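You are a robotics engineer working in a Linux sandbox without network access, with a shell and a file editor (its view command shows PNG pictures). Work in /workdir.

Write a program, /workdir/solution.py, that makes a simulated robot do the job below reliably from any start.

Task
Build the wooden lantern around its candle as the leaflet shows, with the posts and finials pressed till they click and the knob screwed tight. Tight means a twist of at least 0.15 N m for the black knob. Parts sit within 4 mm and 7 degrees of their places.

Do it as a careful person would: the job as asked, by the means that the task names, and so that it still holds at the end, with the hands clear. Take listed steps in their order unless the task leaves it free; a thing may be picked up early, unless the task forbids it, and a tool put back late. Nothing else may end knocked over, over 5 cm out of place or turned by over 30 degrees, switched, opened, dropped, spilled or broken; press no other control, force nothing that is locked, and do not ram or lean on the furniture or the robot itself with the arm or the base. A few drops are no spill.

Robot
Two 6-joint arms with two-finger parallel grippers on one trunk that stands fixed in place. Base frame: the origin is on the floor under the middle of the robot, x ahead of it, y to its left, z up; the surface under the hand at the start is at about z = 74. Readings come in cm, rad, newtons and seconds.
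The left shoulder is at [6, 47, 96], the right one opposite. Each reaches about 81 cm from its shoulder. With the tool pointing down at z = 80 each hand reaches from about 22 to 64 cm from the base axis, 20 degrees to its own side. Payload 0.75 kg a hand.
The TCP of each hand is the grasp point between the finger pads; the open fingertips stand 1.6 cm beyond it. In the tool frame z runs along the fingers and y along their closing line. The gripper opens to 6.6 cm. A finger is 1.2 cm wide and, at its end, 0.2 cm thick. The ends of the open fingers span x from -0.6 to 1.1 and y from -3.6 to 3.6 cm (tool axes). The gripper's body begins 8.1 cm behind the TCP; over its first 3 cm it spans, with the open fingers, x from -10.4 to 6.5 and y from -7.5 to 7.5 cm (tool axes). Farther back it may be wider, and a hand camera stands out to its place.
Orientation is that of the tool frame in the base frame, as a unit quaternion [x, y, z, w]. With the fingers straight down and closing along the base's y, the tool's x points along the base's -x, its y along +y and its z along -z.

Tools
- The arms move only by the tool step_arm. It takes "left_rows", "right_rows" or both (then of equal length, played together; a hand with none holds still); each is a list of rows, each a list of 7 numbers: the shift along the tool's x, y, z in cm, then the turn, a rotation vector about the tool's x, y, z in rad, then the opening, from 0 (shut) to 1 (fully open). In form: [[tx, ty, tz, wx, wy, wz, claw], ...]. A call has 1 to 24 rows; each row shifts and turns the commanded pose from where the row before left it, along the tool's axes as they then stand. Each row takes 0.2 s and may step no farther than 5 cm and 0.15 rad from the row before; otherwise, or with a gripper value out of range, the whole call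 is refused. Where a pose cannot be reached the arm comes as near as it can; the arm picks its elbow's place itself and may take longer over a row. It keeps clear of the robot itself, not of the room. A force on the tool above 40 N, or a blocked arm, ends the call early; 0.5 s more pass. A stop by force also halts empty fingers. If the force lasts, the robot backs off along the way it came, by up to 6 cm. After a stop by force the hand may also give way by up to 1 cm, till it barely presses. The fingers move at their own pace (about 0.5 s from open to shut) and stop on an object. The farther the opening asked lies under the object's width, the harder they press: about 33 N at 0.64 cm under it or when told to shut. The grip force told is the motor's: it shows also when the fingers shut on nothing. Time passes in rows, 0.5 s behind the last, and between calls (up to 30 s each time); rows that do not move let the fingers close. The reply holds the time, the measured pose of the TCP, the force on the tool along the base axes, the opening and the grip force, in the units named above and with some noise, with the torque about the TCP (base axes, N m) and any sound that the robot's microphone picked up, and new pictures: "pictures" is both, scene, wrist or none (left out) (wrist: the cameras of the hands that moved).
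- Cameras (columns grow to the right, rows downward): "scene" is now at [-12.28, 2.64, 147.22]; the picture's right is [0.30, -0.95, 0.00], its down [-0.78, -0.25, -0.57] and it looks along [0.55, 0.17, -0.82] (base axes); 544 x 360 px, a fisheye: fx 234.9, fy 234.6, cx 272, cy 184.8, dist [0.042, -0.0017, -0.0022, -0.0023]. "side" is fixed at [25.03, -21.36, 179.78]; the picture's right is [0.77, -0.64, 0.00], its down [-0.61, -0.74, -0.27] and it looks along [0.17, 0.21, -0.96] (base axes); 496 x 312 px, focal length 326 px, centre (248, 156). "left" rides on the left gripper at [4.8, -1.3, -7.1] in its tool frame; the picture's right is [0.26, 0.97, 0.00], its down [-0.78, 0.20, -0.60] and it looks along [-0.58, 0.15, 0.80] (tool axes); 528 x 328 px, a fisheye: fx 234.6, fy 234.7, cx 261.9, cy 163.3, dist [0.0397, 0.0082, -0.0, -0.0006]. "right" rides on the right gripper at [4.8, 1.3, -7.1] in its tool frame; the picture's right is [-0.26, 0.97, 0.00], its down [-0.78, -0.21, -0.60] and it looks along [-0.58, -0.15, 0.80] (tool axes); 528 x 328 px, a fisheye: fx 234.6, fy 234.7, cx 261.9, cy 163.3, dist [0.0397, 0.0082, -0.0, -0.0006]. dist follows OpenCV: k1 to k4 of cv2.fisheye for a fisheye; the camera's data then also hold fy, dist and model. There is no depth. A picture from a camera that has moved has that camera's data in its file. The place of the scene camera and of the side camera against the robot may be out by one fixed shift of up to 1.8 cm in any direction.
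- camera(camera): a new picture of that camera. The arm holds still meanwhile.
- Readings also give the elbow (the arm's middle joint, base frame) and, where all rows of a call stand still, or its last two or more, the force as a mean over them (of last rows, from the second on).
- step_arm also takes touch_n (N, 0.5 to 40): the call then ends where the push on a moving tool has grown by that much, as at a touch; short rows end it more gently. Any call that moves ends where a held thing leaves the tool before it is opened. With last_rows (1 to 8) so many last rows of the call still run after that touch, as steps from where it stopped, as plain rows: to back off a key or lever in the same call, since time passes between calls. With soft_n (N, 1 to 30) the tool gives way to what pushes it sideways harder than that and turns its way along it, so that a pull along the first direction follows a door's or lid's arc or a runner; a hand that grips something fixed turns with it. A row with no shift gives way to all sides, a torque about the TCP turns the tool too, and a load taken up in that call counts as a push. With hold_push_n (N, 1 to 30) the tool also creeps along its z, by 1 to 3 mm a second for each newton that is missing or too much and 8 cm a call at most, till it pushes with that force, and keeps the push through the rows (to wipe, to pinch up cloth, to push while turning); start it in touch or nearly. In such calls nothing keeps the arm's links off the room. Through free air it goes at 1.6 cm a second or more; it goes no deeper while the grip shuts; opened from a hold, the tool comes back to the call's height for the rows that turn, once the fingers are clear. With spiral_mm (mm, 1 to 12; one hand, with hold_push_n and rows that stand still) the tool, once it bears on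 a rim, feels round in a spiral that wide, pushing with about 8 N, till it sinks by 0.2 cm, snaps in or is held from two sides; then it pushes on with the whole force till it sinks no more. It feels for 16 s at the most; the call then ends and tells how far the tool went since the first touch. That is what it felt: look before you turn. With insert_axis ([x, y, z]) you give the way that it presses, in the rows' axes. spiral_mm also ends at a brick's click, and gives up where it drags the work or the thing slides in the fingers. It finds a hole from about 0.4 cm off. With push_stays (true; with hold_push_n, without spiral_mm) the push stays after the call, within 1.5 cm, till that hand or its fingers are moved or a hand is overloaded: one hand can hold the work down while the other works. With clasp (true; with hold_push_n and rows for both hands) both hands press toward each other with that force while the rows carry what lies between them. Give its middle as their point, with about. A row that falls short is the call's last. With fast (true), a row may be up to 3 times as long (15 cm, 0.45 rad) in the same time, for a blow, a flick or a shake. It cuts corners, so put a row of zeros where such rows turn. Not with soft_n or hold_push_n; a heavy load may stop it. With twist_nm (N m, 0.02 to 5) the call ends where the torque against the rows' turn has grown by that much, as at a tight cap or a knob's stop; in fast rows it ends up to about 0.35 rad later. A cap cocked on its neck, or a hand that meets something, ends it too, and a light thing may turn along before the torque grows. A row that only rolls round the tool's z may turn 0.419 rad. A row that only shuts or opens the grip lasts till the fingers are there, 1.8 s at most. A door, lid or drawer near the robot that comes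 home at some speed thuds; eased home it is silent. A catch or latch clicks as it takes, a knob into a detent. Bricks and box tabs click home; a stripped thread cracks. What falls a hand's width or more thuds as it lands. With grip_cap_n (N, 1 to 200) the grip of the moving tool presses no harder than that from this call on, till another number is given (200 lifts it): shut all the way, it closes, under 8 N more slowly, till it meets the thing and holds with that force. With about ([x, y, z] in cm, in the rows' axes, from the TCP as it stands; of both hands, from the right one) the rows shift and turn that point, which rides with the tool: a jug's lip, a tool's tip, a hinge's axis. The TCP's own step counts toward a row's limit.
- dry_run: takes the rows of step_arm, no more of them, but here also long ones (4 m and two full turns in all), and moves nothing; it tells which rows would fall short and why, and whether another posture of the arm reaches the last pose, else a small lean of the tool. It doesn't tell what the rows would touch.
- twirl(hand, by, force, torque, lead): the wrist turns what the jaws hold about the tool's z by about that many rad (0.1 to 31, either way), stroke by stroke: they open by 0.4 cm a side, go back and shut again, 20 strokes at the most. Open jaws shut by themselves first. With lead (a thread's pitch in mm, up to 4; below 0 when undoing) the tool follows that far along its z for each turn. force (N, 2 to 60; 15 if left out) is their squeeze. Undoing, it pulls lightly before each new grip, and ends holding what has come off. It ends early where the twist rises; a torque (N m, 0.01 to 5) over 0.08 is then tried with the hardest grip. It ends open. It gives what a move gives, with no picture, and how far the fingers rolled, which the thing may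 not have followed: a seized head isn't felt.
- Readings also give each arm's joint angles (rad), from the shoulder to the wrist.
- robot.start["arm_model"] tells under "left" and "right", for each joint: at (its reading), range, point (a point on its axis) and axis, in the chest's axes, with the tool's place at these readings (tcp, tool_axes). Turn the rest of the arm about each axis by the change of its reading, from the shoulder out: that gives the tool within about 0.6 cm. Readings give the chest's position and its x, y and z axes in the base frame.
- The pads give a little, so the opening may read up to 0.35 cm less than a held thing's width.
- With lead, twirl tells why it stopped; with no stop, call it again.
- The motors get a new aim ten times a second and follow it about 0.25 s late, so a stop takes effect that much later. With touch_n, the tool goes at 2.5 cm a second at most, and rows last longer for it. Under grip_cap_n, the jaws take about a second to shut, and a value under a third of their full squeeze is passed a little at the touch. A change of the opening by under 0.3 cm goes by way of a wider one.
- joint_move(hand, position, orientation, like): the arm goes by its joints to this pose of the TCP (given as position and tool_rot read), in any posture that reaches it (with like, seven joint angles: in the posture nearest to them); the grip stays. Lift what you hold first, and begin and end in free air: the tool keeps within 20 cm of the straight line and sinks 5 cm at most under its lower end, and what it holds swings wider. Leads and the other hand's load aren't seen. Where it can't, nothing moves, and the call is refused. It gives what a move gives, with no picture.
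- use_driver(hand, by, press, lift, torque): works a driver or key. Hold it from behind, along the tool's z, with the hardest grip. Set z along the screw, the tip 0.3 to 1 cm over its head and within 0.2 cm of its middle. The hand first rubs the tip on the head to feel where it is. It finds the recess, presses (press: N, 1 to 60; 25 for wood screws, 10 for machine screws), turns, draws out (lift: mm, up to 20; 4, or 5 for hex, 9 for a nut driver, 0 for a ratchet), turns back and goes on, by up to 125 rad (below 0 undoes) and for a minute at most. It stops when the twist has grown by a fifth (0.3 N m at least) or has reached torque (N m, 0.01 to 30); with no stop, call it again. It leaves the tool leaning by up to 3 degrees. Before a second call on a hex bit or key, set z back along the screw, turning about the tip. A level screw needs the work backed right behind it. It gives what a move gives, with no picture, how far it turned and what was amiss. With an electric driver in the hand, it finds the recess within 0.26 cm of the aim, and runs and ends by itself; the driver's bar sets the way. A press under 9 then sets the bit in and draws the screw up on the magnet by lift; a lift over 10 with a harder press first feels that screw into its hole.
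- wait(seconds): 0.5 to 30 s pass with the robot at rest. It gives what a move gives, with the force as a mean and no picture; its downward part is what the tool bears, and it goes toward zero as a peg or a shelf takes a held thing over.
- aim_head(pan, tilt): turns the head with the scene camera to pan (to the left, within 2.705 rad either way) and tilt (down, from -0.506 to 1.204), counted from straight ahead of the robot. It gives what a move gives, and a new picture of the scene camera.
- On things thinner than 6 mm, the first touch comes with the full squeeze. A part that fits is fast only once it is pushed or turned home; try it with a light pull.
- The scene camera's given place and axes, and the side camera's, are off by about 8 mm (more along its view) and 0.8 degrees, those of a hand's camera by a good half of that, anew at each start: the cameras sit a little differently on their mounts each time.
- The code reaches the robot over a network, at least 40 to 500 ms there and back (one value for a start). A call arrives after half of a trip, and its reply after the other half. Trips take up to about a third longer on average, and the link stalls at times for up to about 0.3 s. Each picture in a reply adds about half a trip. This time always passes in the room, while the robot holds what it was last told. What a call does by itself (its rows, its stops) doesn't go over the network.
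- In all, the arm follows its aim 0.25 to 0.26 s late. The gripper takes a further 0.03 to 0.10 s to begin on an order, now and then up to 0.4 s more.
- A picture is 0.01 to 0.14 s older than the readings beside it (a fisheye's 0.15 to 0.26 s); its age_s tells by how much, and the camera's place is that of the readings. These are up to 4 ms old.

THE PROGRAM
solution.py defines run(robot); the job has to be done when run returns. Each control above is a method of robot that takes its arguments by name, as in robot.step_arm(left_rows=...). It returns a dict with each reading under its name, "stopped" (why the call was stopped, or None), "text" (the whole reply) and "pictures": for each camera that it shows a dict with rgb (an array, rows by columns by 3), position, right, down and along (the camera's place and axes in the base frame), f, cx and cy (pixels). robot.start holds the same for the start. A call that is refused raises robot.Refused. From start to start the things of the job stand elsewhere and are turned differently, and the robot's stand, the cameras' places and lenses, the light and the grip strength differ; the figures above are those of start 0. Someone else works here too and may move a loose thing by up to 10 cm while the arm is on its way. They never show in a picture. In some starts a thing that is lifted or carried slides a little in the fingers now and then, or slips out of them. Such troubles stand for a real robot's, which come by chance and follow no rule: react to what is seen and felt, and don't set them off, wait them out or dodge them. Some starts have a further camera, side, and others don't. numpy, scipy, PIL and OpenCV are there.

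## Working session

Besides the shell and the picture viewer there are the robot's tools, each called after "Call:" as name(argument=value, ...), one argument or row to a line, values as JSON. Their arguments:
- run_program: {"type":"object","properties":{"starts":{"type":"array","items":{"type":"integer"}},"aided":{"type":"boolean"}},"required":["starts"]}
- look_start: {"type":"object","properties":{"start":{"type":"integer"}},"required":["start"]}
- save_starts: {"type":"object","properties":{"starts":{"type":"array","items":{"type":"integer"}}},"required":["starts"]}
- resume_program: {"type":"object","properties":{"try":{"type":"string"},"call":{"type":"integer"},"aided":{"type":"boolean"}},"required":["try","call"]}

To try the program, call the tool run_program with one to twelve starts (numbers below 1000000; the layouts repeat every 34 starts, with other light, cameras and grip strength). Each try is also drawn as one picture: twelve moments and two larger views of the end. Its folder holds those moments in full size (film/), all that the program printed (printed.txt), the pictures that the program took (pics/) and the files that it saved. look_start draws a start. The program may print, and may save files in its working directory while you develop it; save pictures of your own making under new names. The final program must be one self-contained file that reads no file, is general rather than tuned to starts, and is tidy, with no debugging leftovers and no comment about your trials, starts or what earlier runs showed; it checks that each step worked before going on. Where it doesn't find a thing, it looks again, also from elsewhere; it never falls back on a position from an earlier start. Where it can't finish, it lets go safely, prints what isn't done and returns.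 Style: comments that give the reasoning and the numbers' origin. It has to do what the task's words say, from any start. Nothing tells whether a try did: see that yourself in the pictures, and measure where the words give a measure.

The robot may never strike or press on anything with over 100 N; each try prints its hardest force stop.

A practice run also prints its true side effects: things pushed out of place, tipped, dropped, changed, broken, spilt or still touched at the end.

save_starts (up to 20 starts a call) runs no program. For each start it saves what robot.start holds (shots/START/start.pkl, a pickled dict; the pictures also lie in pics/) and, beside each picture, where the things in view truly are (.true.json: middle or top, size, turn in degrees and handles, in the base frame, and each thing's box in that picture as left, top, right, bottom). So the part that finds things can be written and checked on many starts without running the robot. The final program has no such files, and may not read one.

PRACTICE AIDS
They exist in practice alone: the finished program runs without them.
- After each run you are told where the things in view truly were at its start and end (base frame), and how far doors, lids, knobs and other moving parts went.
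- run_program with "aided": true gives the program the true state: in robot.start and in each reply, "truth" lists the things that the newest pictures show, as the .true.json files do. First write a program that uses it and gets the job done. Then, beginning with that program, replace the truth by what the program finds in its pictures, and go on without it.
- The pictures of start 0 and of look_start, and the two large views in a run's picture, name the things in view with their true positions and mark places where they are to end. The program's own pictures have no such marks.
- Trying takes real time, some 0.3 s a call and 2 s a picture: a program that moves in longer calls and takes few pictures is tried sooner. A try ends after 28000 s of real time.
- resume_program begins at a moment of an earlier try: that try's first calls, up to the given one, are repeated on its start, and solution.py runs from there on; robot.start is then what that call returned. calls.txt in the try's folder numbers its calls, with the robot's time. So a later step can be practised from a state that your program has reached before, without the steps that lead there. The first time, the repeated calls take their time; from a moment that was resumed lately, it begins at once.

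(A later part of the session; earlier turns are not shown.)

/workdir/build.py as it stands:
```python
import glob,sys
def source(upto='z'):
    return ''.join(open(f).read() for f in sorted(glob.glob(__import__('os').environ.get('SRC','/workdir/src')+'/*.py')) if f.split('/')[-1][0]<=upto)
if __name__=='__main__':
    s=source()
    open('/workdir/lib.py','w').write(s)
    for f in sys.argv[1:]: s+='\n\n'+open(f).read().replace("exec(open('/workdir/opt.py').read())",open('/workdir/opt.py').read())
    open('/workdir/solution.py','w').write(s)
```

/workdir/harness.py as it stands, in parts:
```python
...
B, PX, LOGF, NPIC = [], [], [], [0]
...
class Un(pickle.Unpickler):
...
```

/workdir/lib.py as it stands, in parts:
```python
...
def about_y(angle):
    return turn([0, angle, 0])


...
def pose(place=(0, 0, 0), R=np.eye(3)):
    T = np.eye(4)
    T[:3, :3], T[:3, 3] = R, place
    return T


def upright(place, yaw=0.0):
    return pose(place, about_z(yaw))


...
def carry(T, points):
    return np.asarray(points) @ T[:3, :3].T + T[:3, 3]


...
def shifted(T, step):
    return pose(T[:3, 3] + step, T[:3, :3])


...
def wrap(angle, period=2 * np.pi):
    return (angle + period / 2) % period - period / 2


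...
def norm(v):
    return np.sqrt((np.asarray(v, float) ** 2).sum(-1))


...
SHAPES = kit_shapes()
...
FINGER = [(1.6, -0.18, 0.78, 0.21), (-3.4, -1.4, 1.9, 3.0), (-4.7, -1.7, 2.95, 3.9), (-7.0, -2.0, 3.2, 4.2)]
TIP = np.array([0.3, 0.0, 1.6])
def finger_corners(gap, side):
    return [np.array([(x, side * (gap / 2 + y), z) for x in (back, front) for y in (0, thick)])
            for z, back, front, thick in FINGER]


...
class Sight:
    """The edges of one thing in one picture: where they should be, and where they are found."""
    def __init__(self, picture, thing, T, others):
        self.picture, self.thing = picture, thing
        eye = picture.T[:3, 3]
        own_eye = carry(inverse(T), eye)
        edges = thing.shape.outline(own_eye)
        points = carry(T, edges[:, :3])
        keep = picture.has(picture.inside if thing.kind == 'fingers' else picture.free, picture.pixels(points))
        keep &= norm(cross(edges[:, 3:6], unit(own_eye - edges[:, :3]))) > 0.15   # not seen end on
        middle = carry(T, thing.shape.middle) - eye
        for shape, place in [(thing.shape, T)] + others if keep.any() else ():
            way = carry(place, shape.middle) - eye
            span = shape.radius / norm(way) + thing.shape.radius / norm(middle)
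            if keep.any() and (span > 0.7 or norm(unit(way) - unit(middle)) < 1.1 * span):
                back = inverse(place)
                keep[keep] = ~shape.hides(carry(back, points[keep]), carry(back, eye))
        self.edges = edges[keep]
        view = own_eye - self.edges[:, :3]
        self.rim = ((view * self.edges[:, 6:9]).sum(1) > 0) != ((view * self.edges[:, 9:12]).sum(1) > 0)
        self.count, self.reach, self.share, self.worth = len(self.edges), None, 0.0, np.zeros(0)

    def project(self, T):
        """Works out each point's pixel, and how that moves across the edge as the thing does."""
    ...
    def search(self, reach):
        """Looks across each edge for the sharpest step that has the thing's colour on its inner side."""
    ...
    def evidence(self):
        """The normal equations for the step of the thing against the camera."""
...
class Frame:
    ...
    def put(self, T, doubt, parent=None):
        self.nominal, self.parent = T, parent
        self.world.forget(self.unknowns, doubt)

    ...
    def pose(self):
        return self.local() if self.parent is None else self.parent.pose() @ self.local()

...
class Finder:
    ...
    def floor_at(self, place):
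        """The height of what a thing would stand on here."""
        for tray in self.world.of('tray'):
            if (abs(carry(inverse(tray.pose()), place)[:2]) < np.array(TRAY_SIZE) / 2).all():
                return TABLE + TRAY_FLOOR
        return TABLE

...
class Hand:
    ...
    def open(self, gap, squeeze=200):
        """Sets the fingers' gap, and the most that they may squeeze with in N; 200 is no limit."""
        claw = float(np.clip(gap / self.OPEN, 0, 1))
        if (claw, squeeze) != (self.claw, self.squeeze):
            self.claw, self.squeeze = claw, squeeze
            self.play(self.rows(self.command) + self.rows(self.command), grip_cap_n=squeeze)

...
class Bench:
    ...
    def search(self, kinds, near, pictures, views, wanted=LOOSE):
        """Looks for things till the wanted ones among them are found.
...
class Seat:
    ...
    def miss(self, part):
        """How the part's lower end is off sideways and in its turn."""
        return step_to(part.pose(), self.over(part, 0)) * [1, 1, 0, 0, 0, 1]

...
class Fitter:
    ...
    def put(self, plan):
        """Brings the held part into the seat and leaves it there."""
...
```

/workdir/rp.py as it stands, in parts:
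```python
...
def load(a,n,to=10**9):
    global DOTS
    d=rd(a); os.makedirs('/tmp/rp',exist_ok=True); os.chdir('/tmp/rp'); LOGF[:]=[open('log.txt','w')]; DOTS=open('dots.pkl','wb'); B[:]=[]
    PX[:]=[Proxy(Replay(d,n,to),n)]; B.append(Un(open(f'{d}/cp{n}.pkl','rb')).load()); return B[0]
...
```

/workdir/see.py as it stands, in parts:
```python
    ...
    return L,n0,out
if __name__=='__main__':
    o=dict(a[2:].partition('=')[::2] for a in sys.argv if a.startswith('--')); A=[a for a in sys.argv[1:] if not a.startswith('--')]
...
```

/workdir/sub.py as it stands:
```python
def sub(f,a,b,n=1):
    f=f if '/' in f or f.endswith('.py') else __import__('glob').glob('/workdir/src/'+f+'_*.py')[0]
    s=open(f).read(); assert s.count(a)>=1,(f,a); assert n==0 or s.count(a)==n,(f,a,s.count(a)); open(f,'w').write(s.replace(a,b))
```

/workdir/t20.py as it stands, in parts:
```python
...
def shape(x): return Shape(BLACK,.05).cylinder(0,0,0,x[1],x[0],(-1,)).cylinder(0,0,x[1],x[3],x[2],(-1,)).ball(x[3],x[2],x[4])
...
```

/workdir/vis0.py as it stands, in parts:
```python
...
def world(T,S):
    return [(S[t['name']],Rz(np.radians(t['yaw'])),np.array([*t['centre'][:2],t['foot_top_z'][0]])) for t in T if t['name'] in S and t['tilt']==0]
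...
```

View /workdir/v/a.png

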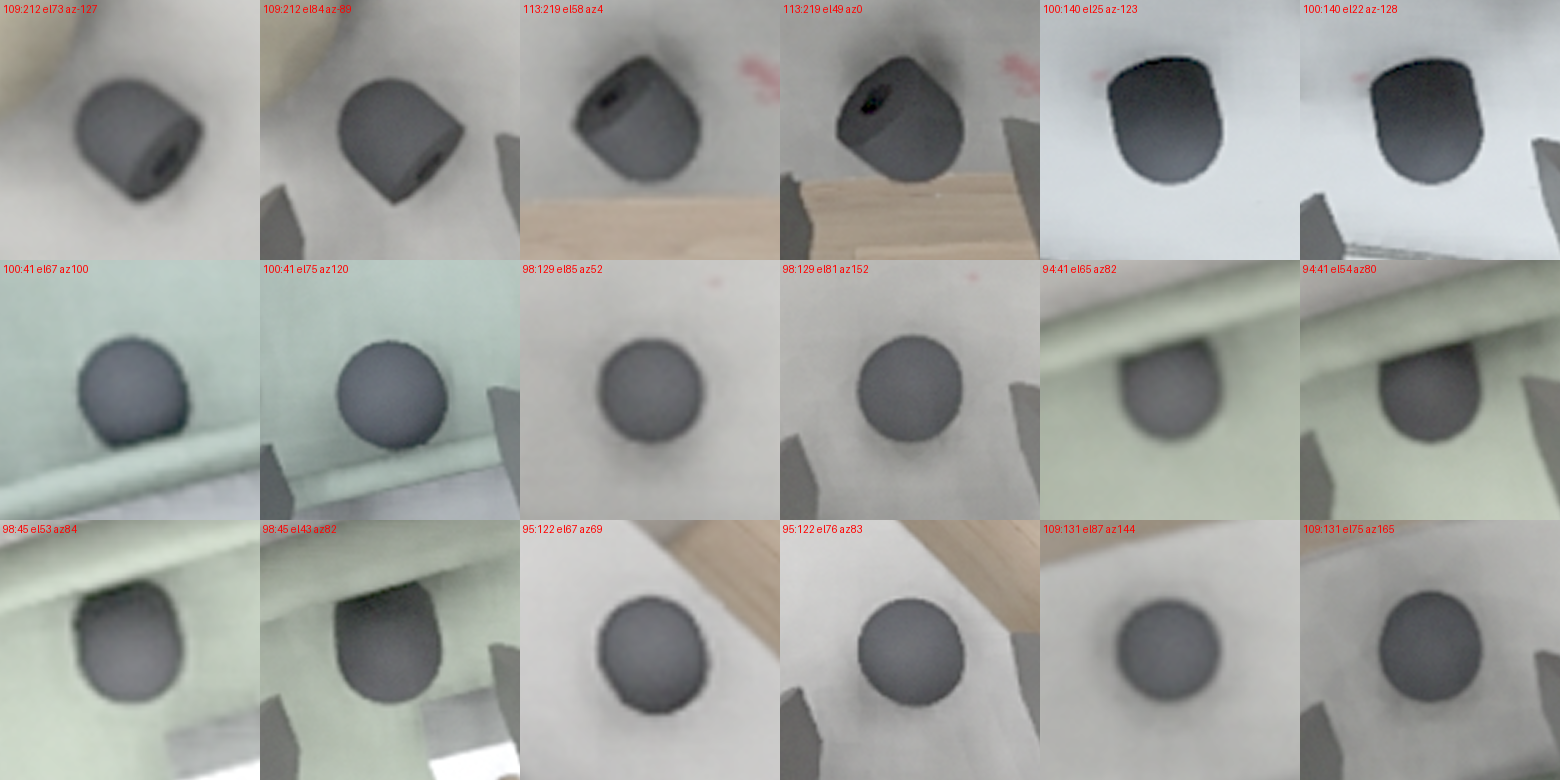

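```bash
cd /workdir; export OMP_NUM_THREADS=1 OPENBLAS_NUM_THREADS=1; python - <<'E'
from sub import sub
sub('c',"""        middle = carry(T, thing.shape.middle) - eye
""","""        if thing.kind != 'fingers':   # very near, the error of the camera's place is too large
            keep &= norm(points - eye) > 7
        view = own_eye - edges[:, :3]
        rim = ((view * edges[:, 6:9]).sum(1) > 0) != ((view * edges[:, 9:12]).sum(1) > 0)
        keep &= rim | (thing.kind != 'finial')   # black on black shows no edge
        middle = carry(T, thing.shape.middle) - eye
""")
sub('c',"""        self.edges = edges[keep]
        view = own_eye - self.edges[:, :3]
        self.rim = ((view * self.edges[:, 6:9]).sum(1) > 0) != ((view * self.edges[:, 9:12]).sum(1) > 0)
""","""        self.edges, self.rim = edges[keep], rim[keep]
""")
sub('b',"""    return [np.array([(x, side * (gap / 2 + y), z) for x in (back, front) for y in (0, thick)])
            for z, back, front, thick in FINGER]""","""    \"\"\"The corners of each section; the inner face recedes a little from the tip on.\"\"\"
    return [np.array([(x, side * (gap / 2 + y), z) for x in (back, front) for y in (0.065 * (TIP[2] - z), thick)])
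            for z, back, front, thick in FINGER]""")
E
cat > u75.py <<'E'
from rp import *
PX[:]=[None]
def lying(place,heading): return upright(place,heading)@pose((-0.9,0,0.83),about_y(np.pi/2))
def fit(f,p,T,others):
    f.probe.put(T,np.zeros(6)); s=Sight(p,f.probe,T,others)
    if s.count<10: return 0,0,0
    for reach in (6,4,2.5,2.5):
        s.project(T); s.search(reach); H,g=s.evidence(); T=shifted(T,np.linalg.solve(H[:3,:3]+np.eye(3)/.4**2,g[:3]))
    s.project(T); s.search(4); s.evidence(); miss=((s.found-s.spots)*s.across).sum(1); miss-=np.median(miss[s.hit]) if s.hit.any() else 0
    cm=miss*norm(p.T[:3,3]-T[:3,3])/p.focus[0]
    return s.share,s.worth.sum(),np.where(s.hit,np.minimum(abs(cm),.12),.12).mean()
def test(f,thing,pictures):
    others=[(t.shape,t.pose()) for t in f.world.things if t is not thing]
    place=thing.middle()*[1,1,0]; place[2]=f.floor_at(place); f.probe.kind,f.probe.shape='finial',SHAPES['finial']
    return np.array([[fit(f,p,T,others) for p in pictures] for T in [pose(place)]+[lying(place,k*np.pi/12) for k in range(24)]])
def fmt(o):
    e=o[...,2].mean(1); k=e[1:].argmin(); sec=min(e[1+j] for j in range(24) if abs(wrap(j-k,24))>3)
    return 'up %d %s ly %d@%d (%d) r %.2f %s'%(e[0]*1e3,(o[0,:,2]*1e3).astype(int),e[1+k]*1e3,15*k,sec*1e3,e[1+k]/e[0],'<<<' if e[1+k]<e[0] else '')
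if __name__=='__main__':
  for A in sys.argv[1:]:
    for fn in sorted(glob.glob(f'/tmp/fin/{A}_near*')):
        b,part,near=Un(open(fn,'rb')).load()
        t0=time.time(); r=fmt(test(b.bench.finder,part,near))
        print(A,fn.split('near')[1][:-4].rjust(3),r.replace('0.','.'),flush=True)
  print(time.time()-t0)
E
(python u75.py 109 113 92 93 94 95 > /tmp/o1 2>&1 &); python u75.py 100 98 96 97 99 101 > /tmp/o2 2>&1; sleep 3; paste /tmp/o1 /tmp/o2 | expand -t 56
```

```text
109 131 up 14 [ 5 22] ly 48@345 (52) r 3.46             100 140 up 19 [20 18] ly 26@60 (49) r 1.37 
109 212 up 47 [57 37] ly 25@75 (60) r .53 <<<           100 226 up 16 [19 14] ly 36@0 (38) r 2.20 
109  42 up 18 [20 16] ly 41@315 (44) r 2.25             100 317 up 13 [ 8 18] ly 55@180 (57) r 4.08 
113 137 up 16 [18 15] ly 35@300 (37) r 2.12             100  41 up 28 [33 23] ly 44@270 (55) r 1.58 
113 219 up 51 [53 50] ly 28@225 (55) r .55 <<<          98 129 up 11 [ 9 12] ly 44@180 (55) r 4.01 
113 302 up 18 [20 16] ly 48@345 (52) r 2.59             98 214 up 12 [13 11] ly 44@120 (49) r 3.59 
113  48 up 22 [27 17] ly 48@90 (56) r 2.16              98 303 up 13 [ 6 20] ly 55@150 (56) r 4.01 
92 145 up 17 [20 14] ly 46@330 (53) r 2.68              98  45 up 18 [19 18] ly 30@270 (55) r 1.65 
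92 229 up 24 [28 19] ly 37@90 (54) r 1.54               96 140 up 15 [15 16] ly 39@330 (41) r 2.45 
92 315 up 15 [18 11] ly 43@120 (43) r 2.83              96 222 up 15 [18 11] ly 29@150 (33) r 1.91 
92  59 up 23 [29 16] ly 51@90 (57) r 2.22               96 302 up 13 [15 11] ly 28@120 (33) r 2.12 
93 127 up 13 [14 13] ly 37@345 (37) r 2.70              96  60 up 16 [19 13] ly 38@330 (39) r 2.34 
93 212 up 15 [ 7 24] ly 49@15 (58) r 3.12               97 139 up 4 [6 2] ly 24@90 (30) r 5.23 
93 296 up 20 [21 20] ly 49@330 (49) r 2.34              97 221 up 15 [18 13] ly 31@105 (33) r 1.99 
93  42 up 14 [13 15] ly 27@345 (32) r 1.89              97 303 up 15 [18 12] ly 42@120 (48) r 2.80 
94 123 up 17 [20 14] ly 43@225 (53) r 2.53              97  56 up 16 [15 17] ly 24@270 (32) r 1.48 
94 204 up 9 [11  6] ly 36@75 (56) r 4.03                99 130 up 15 [22  9] ly 21@90 (45) r 1.36 
94 285 up 22 [30 15] ly 49@270 (54) r 2.18              99 221 up 10 [15  5] ly 54@15 (56) r 5.07 
94  41 up 34 [34 33] ly 43@180 (47) r 1.27              99  47 up 19 [21 18] ly 26@270 (52) r 1.35 
95 122 up 19 [17 20] ly 50@255 (53) r 2.63              101 133 up 15 [16 14] ly 29@30 (32) r 1.95 
95 207 up 6 [9 3] ly 34@285 (35) r 5.09                 101 216 up 11 [11 12] ly 38@285 (38) r 3.21 
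95 293 up 17 [19 15] ly 42@15 (48) r 2.46               101 296 up 20 [26 13] ly 47@90 (55) r 2.35 
95  41 up 17 [17 18] ly 18@270 (28) r 1.02              101  44 up 16 [17 16] ly 37@315 (38) r 2.22 
0.4080691337585449                                      0.4257030487060547
```

```bash
cd /workdir && cat opt.py && cat exp/opt_full.py && wc -l src/*.py && cat src/i_*.py
```

```text
def squeeze_experiment(b):
    bench, f = b.bench, b.fitter
    bench.survey()
    site = Seat('base', None, b.planner.site(bench.base))
    rng = np.random.default_rng(int(abs(bench.base.pose()[0, 3]) * 1000))
    plain, approach = Hand.open, Fitter.approach
    def shut(hand, gap, squeeze=200):
        v = OPT.get('variant')
        if gap != 0 or not v or v == 'A': return plain(hand, gap, squeeze)
        if v == 'B': plain(hand, 0, 6); log('first', hand.gap)
        if v == 'D': plain(hand, 2.0)
        if v == 'F':
            rows = []
            for g in (2.2, 1.8, 1.4, 1.0):
                hand.claw = g / hand.OPEN; rows += hand.rows(hand.command)
            hand.claw = 0.0
            hand.play(rows + hand.rows(hand.command) + hand.rows(hand.command), grip_cap_n=200); return
        plain(hand, 0)
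    Hand.open = shut
    def near(self, plan):
        plan.hand.move(shifted(plan.grasp(), 0.5 * UP), step=0.8, tries=1)
        for _ in range(2):
            plan.hand.move(plan.grasp(), step=0.8, tries=1)
            bench.look(plan.hand)
            if (abs(step_to(inverse(plan.grasp()) @ plan.hand.pose(), pose())[:3]) < [0.2, 0.2, 0.15]).all(): return
    for part, seat in b.pairs('finial', site):
        try:
            checkpoint(b, 'finial')
            plan = b.planner.plan(part, seat); hand = plan.hand; hold = plan.hold
            OPT.update(focus=part, seat=None, plan=plan, par=None)
            bench.park(bench.other(hand))
            log('plan finial', hand.side, 'tilt %.1f' % plan.grip.tilt, part.pose()[:3, 3])
            f.approach(plan)
            if bench.look(hand).sights[part].share < 0.5: log('odd finial')
            Fitter.approach = near
            for k, v in enumerate(list(rng.permutation(list('ABDF'))) + list(rng.permutation(list('ABDF')))):
                if time.time() - OPT['t0'] > 60 * OPT['minutes']: break
                higher = 0.2 * (rng.random() < 0.3)
                plan.hold = shifted(hold, higher * UP); OPT['variant'] = v
                plan.seat = Seat('finial', None, part.pose())
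                f.take(plan); OPT['variant'] = None
                z0 = plan.seat.pose()[2, 3]
                off = lambda: ints((bench.world.x[part.unknowns] * [100, 100, 100, 1000, 1000, 1000])[[0, 2, 4]])
                s = bench.look(hand).sights[part].share
                log('EXP', v, higher, 'tilt %.1f' % plan.grip.tilt, 'gap', hand.gap, 'share %.2f' % s, 'in', off(), 'over %.2f' % (part.pose()[2, 3] - z0))
                if k % 3 == 0:
                    T = hand.pose()
                    hand.follow(hand.line(shifted(T, 1.5 * UP), 0.5), free=False)
                    s = bench.look(hand).sights[part].share
                    log('LIFT', v, 'share %.2f' % s, 'in', off())
                    hand.move(shifted(T, 0.05 * UP), step=0.5, tries=1)
                f.release(plan)
                part.loosen(spread(0.15, 0, 0, 0))
                bench.look(hand)
        except Trouble as t:
            log('X', repr(t))
        finally:
            Fitter.approach = approach; OPT['variant'] = None
        try:
            if hand.held: f.release(plan)
            hand.open(plan.openings[0]); f.withdraw(plan)
        except Trouble as t:
            log('X', repr(t))
def patch(b):
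    Builder.build = squeeze_experiment
OPT.update(minutes=26, patch=patch)
OPT.update(minutes=108, skip=True)
   193 src/a_geometry.py
   234 src/b_shapes.py
   431 src/c_vision.py
   176 src/d_finding.py
   124 src/e_room.py
   257 src/f_hand.py
   253 src/g_bench.py
   318 src/h_plan.py
   548 src/i_job.py
  2534 total


# ---------------------------------------------------------------- building

class Fitter:
    """Takes single parts and puts them in their seats."""
    TWIST = 0.18   # N m as the motors read it: the task's 0.15, and 0.03 for the last joint's own friction
    PITCH = 0.125   # of the screw
    FREE_TURN = 32   # rad; the knob's thread is some 0.8 cm or 40 rad long

    def __init__(self, bench):
        self.bench, self.world = bench, bench.world
        self.errand = None   # the plan at work, and where its part was taken

    def watch(self, plan):
        """Brings the other hand to where it sees the seat and is out of the way."""
        hand, bench, shape, seat = plan.hand, self.bench, plan.part.shape, plan.seat
        watcher, put, top = bench.other(hand), plan.goal @ plan.hold, seat.gates[0]
        poses = [shifted(put, height * UP) for height in (0, top + 1, top + 5)]
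        poses += [T @ pose(-back * UP) for T in (put, plan.grasp()) for back in (0, 9)]
        poses += [put @ spin for spin in turns(8) if seat.screwed]
        solids = [hand.solids(hand.posture(T)) for T in poses]
        keep_off = sum(solids, hand.solids() + [(shape, shifted(plan.goal, height * UP)) for height in (0, top + 3)])
        if seat.owner is not None:
            # The part's lower end and all round it, seen across the view of the hand's own camera.
            points = carry(plan.goal, [*box_corners((top + 0.7) * UP, np.array([*shape.half[:2] - 0.2, 0.6])),
                                       *box_corners(top * UP, np.array([*shape.half[:2] + 0.7, 2.5]))])
            screens = solids[1][::2] + [(finger_bodies(GRIPS[seat.kind][2]), shifted(put, top * UP))]
            screens += [(part.shape, part.pose()) for part in self.world.things if part.under(bench.base)]
            with contextlib.suppress(Trouble):   # the hand's own camera can do without it
                return bench.travel(watcher, bench.viewpoint(watcher, points, 0.55, keep_off, screens, along=put[:3, 1]))
        if Router(watcher, Room(keep_off), watcher.balls()).gap(watcher.q) < 4:
            bench.park(watcher)

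    def expect(self, hand, part):
        """Makes sure that a part is still there; one that is in the lantern can only have moved with that."""
        thing = self.bench.base if part.under(self.bench.base) else part
        share, worth = self.bench.look(hand).shows(thing)
        if share < 0.35 and worth > 8:
            raise Missing(thing)

    def stand_off(self, plan):
        """Brings the hand as far behind its grasp as reach and room allow: the camera then has the best view."""
        hand, bench, away = plan.hand, self.bench, back_off(plan.part.kind)
        room, best = Room(bench.placed([plan.part]) + bench.other(hand).solids()), None
        for back in np.linspace(away, 11, 5):
            T = plan.grasp() @ pose(-back * UP)
            if not np.isfinite(strain(hand.posture(T))) or room.gap(T, bulk(hand.OPEN)) < 0.7:
                break
            best = T
        if best is None:
            best = plan.grasp() @ pose(-away * UP)
            hand.open(plan.openings[0])
        bench.travel(hand, hand.joints(best))

    def approach(self, plan):
        """Brings the open fingers round the part, looking on the way: someone may have moved it."""
        hand, part = plan.hand, plan.part
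        self.stand_off(plan)
        part.loosen(self.bench.finder.doubt(part.kind, 0.1 if part.parent else 0.2))
        self.expect(hand, part)
        hand.open(hand.OPEN if plan.lean[1, 2] else plan.openings[0])
        hand.move(plan.grasp() @ pose(-(back_off(part.kind) - 1) * UP), step=1.6, tries=1)
        self.expect(hand, part)
        for _ in range(3):
            hand.move(plan.grasp(), step=0.8, tries=1)
            self.bench.look(hand)
            if (abs(step_to(inverse(plan.grasp()) @ hand.pose(), pose())[:3]) < [0.15, 0.15, 0.12]).all():
                return

    def take(self, plan):
        hand, part = plan.hand, plan.part
        self.approach(plan)
        before = inverse(hand.pose()) @ part.pose() @ plan.lean
        self.bench.heard.clear()
        hand.open(0)
        if not hand.grips(part):
            print(f'The fingers closed to {hand.gap} cm on the {part.kind}.')
            raise Missing(part)
        # The pads centre the part between them and turn it flat against them.
        grip = carry(before, GRIPS[part.kind][0] * UP)
        square = turn(cross(before[:3, :3] @ plan.hold[:3, 1], np.array([0.0, 1, 0])))
        part.put(pose(grip * [1, 0, 1], square) @ pose(-grip) @ before, np.zeros(6), hand.fingers)
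        part.loosen([0.06, 0.03, 0.06, 0.006, 0.015, 0.01], about=grip)
        hand.held = part

    def lift(self, hand, seat):
        """Raises the held part straight up, till it is clear of the seat if it is in that."""
        part = hand.held
        depth = max(seat.gates[0] - seat.height(part), 0) if seat.owner is not None and seat.aside(part) < 2 else 0
        clear = shifted(hand.pose(), max(depth + headroom(part.kind) + 0.2, 2.5) * UP)
        hand.follow(hand.line(clear, 0.5, needed=0.7), free=False)
        self.bench.look(hand)

    def jolt(self, hand):
        """A touch may have moved the part in the fingers, or the base on the table."""
        hand.held.loosen([0.04, 0.02, 0.06, 0.008, 0.02, 0.008], about=TIP / 2)
        self.bench.base.loosen(spread(0.15, 0.002, 0.0002, 0.015))

    def check(self, hand, seat, touched=False):
        """Looks at the part and its seat from both hands."""
        bench = self.bench
        if touched:
            self.jolt(hand)
        shares, worths = np.transpose([bench.look(either).shows(bench.base) for either in (hand, bench.other(hand))])
        if seat.owner.kind != 'rack' and worths.max() > 30 and shares[worths > 30].max() < 0.3:
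            raise Missing(bench.base)

    def snapped(self, seat):
        return seat.clicks and self.bench.clicked()

    def feel(self, hand, seat):
        """Finds how far a post has slid down in the fingers, by a touch beside its hole; its long edges do not show that."""
        part, gate = hand.held, seat.gates[0]
        beside = 0.55 * unit((seat.pose() - seat.owner.pose())[:3, 3] * [1, 1, 0])
        hand.hover(shifted(seat.over(part, gate + 1.7), beside) @ inverse(part.local()), 0)
        for _ in range(4):
            before = seat.height(part)
            held_up = hand.sink(0.7, 0.25)
            if before - seat.height(part) < 0.4:
                break
        slid = seat.height(part) - gate
        hand.sink(-held_up - 0.6, 0.4)
        if slid > 0.2:
            part.nominal = shifted(part.nominal, -slid * hand.pose()[2, :3])
        self.jolt(hand)

    def enter(self, hand, seat, gate):
        """Brings the part's lower end through the gate, the height at which it can catch.

        The fits leave about as much room as the arm's scatter, and a part that is dragged over a
        rim only swings in the fingers. So it is aimed in free air and tried with a light touch,
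        till it goes in. Where it lands on the rim tells how to aim the next time.
        """
        part, touched, blocked, aim, chance = hand.held, False, 0, np.zeros(6), np.random.default_rng(0)
        depth = 0.5 if part.kind == 'panel' else min(0.35, gate)   # the posts' grooves are flared for 0.2 cm
        for tries in range(30):
            free = hand.hover(nudged(seat.over(part, gate + (0.2 if tries else 0.3)), aim) @ inverse(part.local()), tries)
            blocked += not free
            if self.snapped(seat):
                return
            if blocked > 2:
                break
            if free and seat.aside(part, aim) > 0.15 and tries % 3 < 2 and not touched:
                continue
            if not free:
                part.loosen([0.2, 0.02, 0.3, 0.008, 0.04, 0.008], about=TIP / 2)
            self.check(hand, seat, touched or not free)
            touched = free and seat.aside(part, aim) < min(0.08 + 0.01 * tries, 0.2)
            if touched:
                held_up = hand.sink(seat.height(part) - gate + depth - (hand.pose() - hand.pose(hand.meant))[2, 3], 0.15)
                if held_up > 0.3 * depth and part.kind == 'panel':   # shaken, it slides down the flare
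                    held_up = hand.wiggle(0.18)
                if held_up > 0.3 * depth:
                    self.check(hand, seat, touched)
                if seat.height(part) < gate - 0.5 * depth or self.snapped(seat) or seat.screwed and seat.aside(part) < 0.12:
                    return
                # A part that catches though it looks right is seen wrongly by a little; the aim then roams.
                roam = chance.normal(0, min(0.008 * tries, 0.07), 6) * [1, 1, 0, 0, 0, 0.1]
                aim = np.clip(0.85 * aim - 0.5 * seat.miss(part) + roam, -0.15, 0.15)
        raise Trouble(f'the {part.kind} does not go in')

    def lower(self, hand, seat, height):
        """Goes down to this height over the seat in short steps; tells whether nothing held the part up.

        A sound between two calls is lost, so the arm comes fully to rest where a click is due.
        """
        for step in itertools.chain((0.7, 1.0), itertools.repeat(1.5)):
            left = seat.height(hand.held) - height - (hand.pose() - hand.pose(hand.meant))[2, 3]
            if hand.sink(np.clip(left, 0.01, step), 0.3, 5 if seat.clicks else 1) > 0.65:
                return False
            if left < step or self.snapped(seat):
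                return True

    def insert(self, hand, seat, short):
        """Brings the held part down into the seat, all but the last short bit.

        Once it is well past the last place where it could catch, its own weight would do the rest.
        """
        part = hand.held
        gates = [gate for gate in seat.gates if gate < seat.height(part) + 0.2]
        slack = 0.5 if seat.clicks or short else min(seat.gates[-1] / 2, 0.6)
        for _ in range(6):
            if gates:
                self.enter(hand, seat, gates.pop(0))
            clear = self.snapped(seat) or self.lower(hand, seat, gates[0] + 0.3 if gates else -0.45 if seat.clicks else short - 0.2)
            if self.snapped(seat) or seat.clicks and seat.height(part) < 0.4 and self.click(hand):
                return
            self.check(hand, seat, touched=True)
            height = seat.height(part)
            if height < short + slack:
                return
            gates = [gate for gate in seat.gates if gate < height + 0.5]
            if not clear and not (gates and gates[0] > height - 0.3):
                gates.insert(0, height)
        raise Trouble(f'the {part.kind} sticks')

    def click(self, hand):
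        """Presses ever harder till the click is heard. The fingers slide along a part from about 24 N."""
        for force in (4, 9, 15):
            if not self.bench.clicked():
                hand.press(force)
        return self.bench.clicked()

    def screw(self, plan):
        """Turns the knob down its thread and tight.

        A stroke moves the last joint alone, so that the lantern is not dragged about; a tilted tool
        takes short strokes. Fingers that slip round the knob walk off it, so it is turned in one
        go only while it is surely far from the thread's end.
        """
        hand, knob, seat = plan.hand, plan.part, plan.seat
        free, height = 0, seat.height(knob)
< truncated lines 292-313 >
...if tight else max(seat.height(knob) - self.PITCH * angle / (2 * np.pi), 0))
            if tight:
                return
            hand.roll(first)
            self.centre(plan, hold, stroke)
        raise Trouble('the knob does not get tight')

    def centre(self, plan, hold, stroke):
        """Brings the open fingers round the knob on its screw, to about a millimetre."""
        hand, knob, seat = plan.hand, plan.part, plan.seat
        for tries in range(4):
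            hand.hover(shifted(hold, seat.over(knob, seat.height(knob))[:3, 3]), stroke + tries)
            if tries == 0:
                self.check(hand, seat)
            if norm((shifted(hold, knob.pose()[:3, 3]) - hand.pose())[:3, 3] * [1, 1, 0.4]) < 0.09 + 0.02 * tries:
                return

    def tighten(self, hand, last):
        """Turns the knob bit by bit up to the last joint's reading last; tells whether it has got tight.

        The thread ends abruptly, and the full grip then slips at about 0.3 N m. A running thread
        reads up to 0.1 N m, and each reading scatters by 0.03, so four in a row are taken.
        """
        twists = []
        while hand.meant[5] < last + 0.3 * bool(twists) - 0.05 and len(twists) < 7:
            hand.roll(hand.meant[5] + 0.05 if twists else min(hand.meant[5] + 0.4, last), free=False)
            twists = twists + [hand.twist] if hand.twist > 0.12 else []
            if len(twists) > 3 and np.mean(twists[-4:]) > self.TWIST + 0.03 * (len(twists) < 7):
                return True
        return False

    def leave(self, plan, height):
        """From now on the part belongs to the seat's owner or to the table."""
        part, seat, bench = plan.part, plan.seat, self.bench
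        plan.hand.held = None
        if seat.owner is None:
            T = part.pose()
            part.put(upright([*T[:2, 3], seat.pose()[2, 3]], yaw_of(T)), bench.finder.doubt(part.kind, 0.2))
        else:
            part.put(inverse(seat.owner.pose()) @ seat.over(part, height), spread(0.04, 0.1, 0.006, 0.02), seat.owner)
            bench.base.loosen(spread(0.15, 0.002, 0.0002, 0.05 if seat.screwed else 0.015))

    def release(self, plan, height=0.0):
        plan.hand.open(plan.openings[1])
        self.leave(plan, height)

    def withdraw(self, plan):
        hand = plan.hand
        hand.follow(hand.line(hand.pose() @ pose(-back_off(plan.part.kind) * UP), 1.0, needed=0.6))
        self.bench.open_wide(hand)

    def confirm(self, hand, part):
        """Makes sure that a part is where it was left."""
        hands = [hand, self.bench.other(hand)] if part.parent else [hand]
        for _ in range(2):
            sights = [self.bench.look(either).sights[part] for either in hands]
            if max(sight.share for sight in sights) > 0.45 or sum(sight.worth.sum() for sight in sights) < 8:
                return
            part.loosen(spread(0.3, 0.4 if part.parent else 0, 0.03, 0.1))
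        raise Missing(part)

    def put(self, plan):
        """Brings the held part into the seat and leaves it there."""
        hand, part, seat, bench = plan.hand, plan.part, plan.seat, self.bench
        carried = not seat.has(part)
        if carried:
            over = shifted(plan.goal, (seat.gates[0] + headroom(part.kind)) * UP)
            bench.travel(hand, hand.joints(over @ inverse(part.local())))
            part.loosen([0.1, 0.02, 0.1, 0.004, 0.03, 0.006], about=TIP / 2)
        if seat.owner is None:
            bench.look(hand)
            hand.move(seat.over(part, 0.6) @ inverse(part.local()), step=0.6)
            self.lower(hand, seat, -0.2)
        else:
            self.check(hand, seat)
            if carried and part.kind == 'post':
                self.feel(hand, seat)
            if seat.screwed:
                self.screw(plan)
            else:
                self.insert(hand, seat, plan.grip.short)
        self.release(plan)
        self.withdraw(plan)
        if carried and not self.snapped(seat):
            self.confirm(hand, part)

    def begin(self, plan):
        """Takes the part; returns the place that it is taken from."""
        part = plan.part
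        self.watch(plan)
        racked = part.parent is not None and part.parent.kind == 'rack'
        origin = Seat(part.kind, part.parent, part.local(), [TENON]) if racked else Seat(part.kind, None, part.pose())
        self.errand = plan, plan.seat if plan.seat.has(part) else origin
        self.take(plan)
        return self.errand[1]

    def transfer(self, plan):
        origin = self.begin(plan)
        if origin is not plan.seat:
            self.lift(plan.hand, origin)
        self.put(plan)
        self.errand = None

    def slide(self, plan, poses):
        """Slides the base along the poses. Its peg is too short to carry it safely, so it is only just lifted."""
        hand = plan.hand
        self.begin(plan)
        path = [hand.q]
        for T in poses:
            path += hand.line(shifted(T, 0.3 * UP) @ inverse(plan.part.local()), 1.0, path[-1], slow=False)
        hand.follow(path[1:], free=False)
        self.lower(hand, plan.seat, -0.1)
        self.release(plan)
        self.withdraw(plan)
        self.confirm(hand, plan.part)
        self.errand = None

    def put_back(self, plan, origin):
        self.lift(plan.hand, origin if origin.aside(plan.part) < 2 else plan.seat)
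        plan.hand.reckon()
        plan.seat, plan.goal = origin, origin.pose()
        plan.openings = plan.openings[:1] * 2
        self.put(plan)

    def set_down(self, plan, origin):
        """Lets go where the hand is, once the part rests on something.

        A part that has slipped out over its seat or its slot has most likely dropped into that.
        """
        hand, part = plan.hand, plan.part
        if hand.grips(part) and not self.snapped(plan.seat) and part.kind != 'base':
            with contextlib.suppress(Trouble):
                while hand.sink(1.0, 0.4) < 0.6:
                    pass
        below = part.pose()[:3, 3] * [1, 1, 0]
        floor = Seat(part.kind, None, pose(below + (TABLE if part.kind == 'base' else self.bench.finder.floor_at(below)) * UP))
        plan.seat = next((seat for seat in (plan.seat, origin) if seat.owner is not None and seat.aside(part) < 0.7), floor)
        self.release(plan, np.clip(plan.seat.height(part), 0, plan.seat.gates[0]) * plan.seat.screwed)

    def recover(self, patient):
        """After a trouble, leaves the hand open and in free air. With patience, what it holds goes back to where it was."""
        plan, origin = self.errand
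        hand, part = plan.hand, plan.part
        held, home = hand.held is part, self.snapped(plan.seat)
        if held and patient and hand.grips(part) and not (home or part.kind == 'base' or origin is plan.seat):
            self.put_back(plan, origin)
            self.errand = None
            return
        if held:
            self.set_down(plan, origin)
        hand.open(max(plan.openings[0], hand.gap))
        if norm(hand.pose()[:3, 3] - part.middle()) < part.shape.radius + 4:
            with contextlib.suppress(Trouble):
                self.withdraw(plan)
        hand.reckon()
        self.errand = None
        if held and not home:
            self.confirm(hand, part)


class Builder:
    """Does the leaflet's steps in their order."""
    TRIES = 6

    def __init__(self, robot):
        self.bench = Bench(robot)
        self.world, self.planner, self.fitter = self.bench.world, Planner(self.bench), Fitter(self.bench)
        self.todo = ['survey', 'base'] + ORDER
        self.fitted, self.site = [], None
        self.astray, self.doubted = [], []   # things that are not where they were thought to be, and those that once were not
        self.clues = {}   # for a kind that is missing, the place to look at first

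    def loose(self, *kinds):
        return [thing for thing in self.world.of(*kinds) if thing not in self.fitted]

    def unknown(self):
        return [kind for kind in dict.fromkeys(LOOSE) for _ in range(self.todo.count(kind) - len(self.loose(kind)))]

    def catch_up(self):
        """Looks for all that has gone astray, so that nothing unknown lies in the way of the next move."""
        bench = self.bench
        while self.astray:
            thing = self.astray[0]
            if thing.kind == 'base':
                bench.find_again(thing)
            elif thing.kind in LOOSE:
                self.world.things.remove(thing)
                self.look_round(thing.kind, thing.middle())
                if thing.parent is not None and thing.kind in self.unknown():   # the fingers will tell if it is in its seat
                    self.world.things.append(thing)
            elif thing.parent is None or thing in self.doubted:
                self.world.things.remove(thing)
            elif not thing.under(bench.base):   # it may have moved with its rack's tray
                bench.find_again(thing.parent.parent)
            self.doubted.append(self.astray.pop(0))
        while self.clues:
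            self.look_round(*self.clues.popitem())

    def look_round(self, kind, place):
        self.bench.search(self.unknown(), np.array([*place[:2], TABLE + 1]), [], 6, [kind])

    def seek(self, kind):
        """Makes sure that the parts of a kind that are still needed are known; at least one must be."""
        self.bench.search(self.unknown(), None, [], 4 if self.loose(kind) else 10, [kind])
        if kind in LOOSE and not self.loose(kind):
            # It may have been moved to a place that was well seen at first, or been taken for another part of its colour.
            self.bench.surveyed = 0
            for part in self.loose(*(other for other in LOOSE if Finder.LOOKS[other][0] == Finder.LOOKS[kind][0])):
                self.world.things.remove(part)
                self.clues[part.kind] = part.middle()
            self.catch_up()
        if not self.loose(kind):
            raise Trouble(f'the {kind} is not to be found')

    def pairs(self, kind, base, roof=None):
        """The loose parts of a kind, each with a free seat.

        Racks are emptied from the front and seats are filled from the back: nothing then blocks reach or view.
        """
        side = SHOULDER['right' if kind == 'finial' else 'left']
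        seats = [seat for seat in seats_for(kind, base, roof) if not any(seat.has(part) for part in self.fitted if part.kind == kind)]
        begun = [(part, seat) for part in self.loose(kind) for seat in seats if seat.has(part)]
        return begun or list(zip(sorted(self.loose(kind), key=lambda part: norm(part.pose()[:3, 3] - SHOULDER['left'])),
                                 sorted(seats, key=lambda seat: -norm(seat.pose()[:3, 3] - side))))

    def carry_out(self, plan):
        if plan.part.kind == 'roof':   # it may have hidden something
            self.clues.update({kind: plan.part.middle() for kind in self.unknown()})
        self.fitter.transfer(plan)

    def make_room(self, part, seat, taken):
        """Sets a part aside if it lies on ground that is taken, or will be hard to bring to its seat when its turn comes."""
        before, base = set(ORDER[:ORDER.index(part.kind)]), Seat('base', None, self.site)
        lantern = [(SHAPES[kind], seat.pose()) for kind in sorted(before) for seat in seats_for(kind, base)] + [(SHAPES['base'], self.site)]
        for _ in range(3):
            plan = self.planner.plan(part, seat, self.bench.placed([part, *self.world.of('base', *before)]) + lantern, taken)
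            if plan is None:
                return
            self.carry_out(plan)

    def move_base(self):
        base, cleared = self.bench.base, []
        self.site = self.planner.site(base)
        site, way = Seat('base', None, self.site), self.planner.slide(base.pose(), self.site)
        taken = Room([(base.shape, T) for T in way])
        while pairs := [pair for kind in dict.fromkeys(LOOSE) for pair in self.pairs(kind, site) if pair[0] not in cleared]:
            # Tall things go first, and what lies in the way before what only has to change hands.
            part, seat = min(pairs, key=lambda pair: (self.planner.clear_of(pair[0].kind, pair[0].pose(), taken), -pair[0].shape.height))
            self.make_room(part, seat, taken)
            self.catch_up()
            cleared.append(part)
        for _ in range(3):
            if apart(base.pose(), self.site) < 2:
                return
            way = self.planner.slide(base.pose(), self.site)
            plan = self.planner.plan(base, site, via=[(0, T) for T in way[2:-2]])
            self.fitter.slide(plan, way[:1 + np.argmin([apart(T, plan.goal) for T in way])])
        raise Trouble('the base does not come along')

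    def add(self, kind):
        if not self.fitted and apart(self.bench.base.pose(), self.site) > 3:
            self.move_base()
        self.seek(kind)
        part, seat = self.pairs(kind, self.bench.base, next((part for part in self.fitted if part.kind == 'roof'), None))[0]
        again = seat.has(part)
        for _ in range(0 if again and self.fitter.snapped(seat) else 4):
            plan = self.planner.plan(part, seat)
            self.carry_out(plan)
            if plan.seat is seat:
                break
        if seat.height(part) > 0.4 or seat.aside(part) > 0.4:   # the task's 4 mm
            raise Trouble(f'the {kind} is not quite in its place')
        # A part that is down and stays silent when it is pressed a second time has clicked unheard.
        if seat.clicks and not self.bench.clicked() and not (again and not self.bench.heard):
            raise Trouble(f'the {kind} has not clicked')
        self.bench.heard.clear()
        self.fitted.append(part)

    def step(self, name):
        self.catch_up()
        if name == 'survey':
            self.bench.survey()
        elif name == 'base':
            self.move_base()
        else:
            self.add(name)

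    def attempt(self, action, *arguments):
        """Tells whether the action went through; if not, prints why."""
        try:
            action(*arguments)
            return True
        except (Trouble, np.linalg.LinAlgError) as trouble:
            print(f'Trouble: {trouble}')
            if isinstance(trouble, Missing) and trouble.thing not in self.astray:
                self.astray.append(trouble.thing)
            return False

    def build(self):
        failures = 0
        while self.todo and failures < self.TRIES:
            failures += 1
            if self.attempt(self.step, self.todo[0]):
                self.todo, failures = self.todo[1:], 0
            for patient in (True, True, False, False):
                if self.fitter.errand:
                    self.attempt(self.fitter.recover, patient)
        for hand in self.bench.hands.values():
            self.attempt(self.bench.park, hand)
        print('Not done: ' + ', '.join(self.todo) if self.todo else 'The lantern is built.')


def run(robot):
    Builder(robot).build()
```

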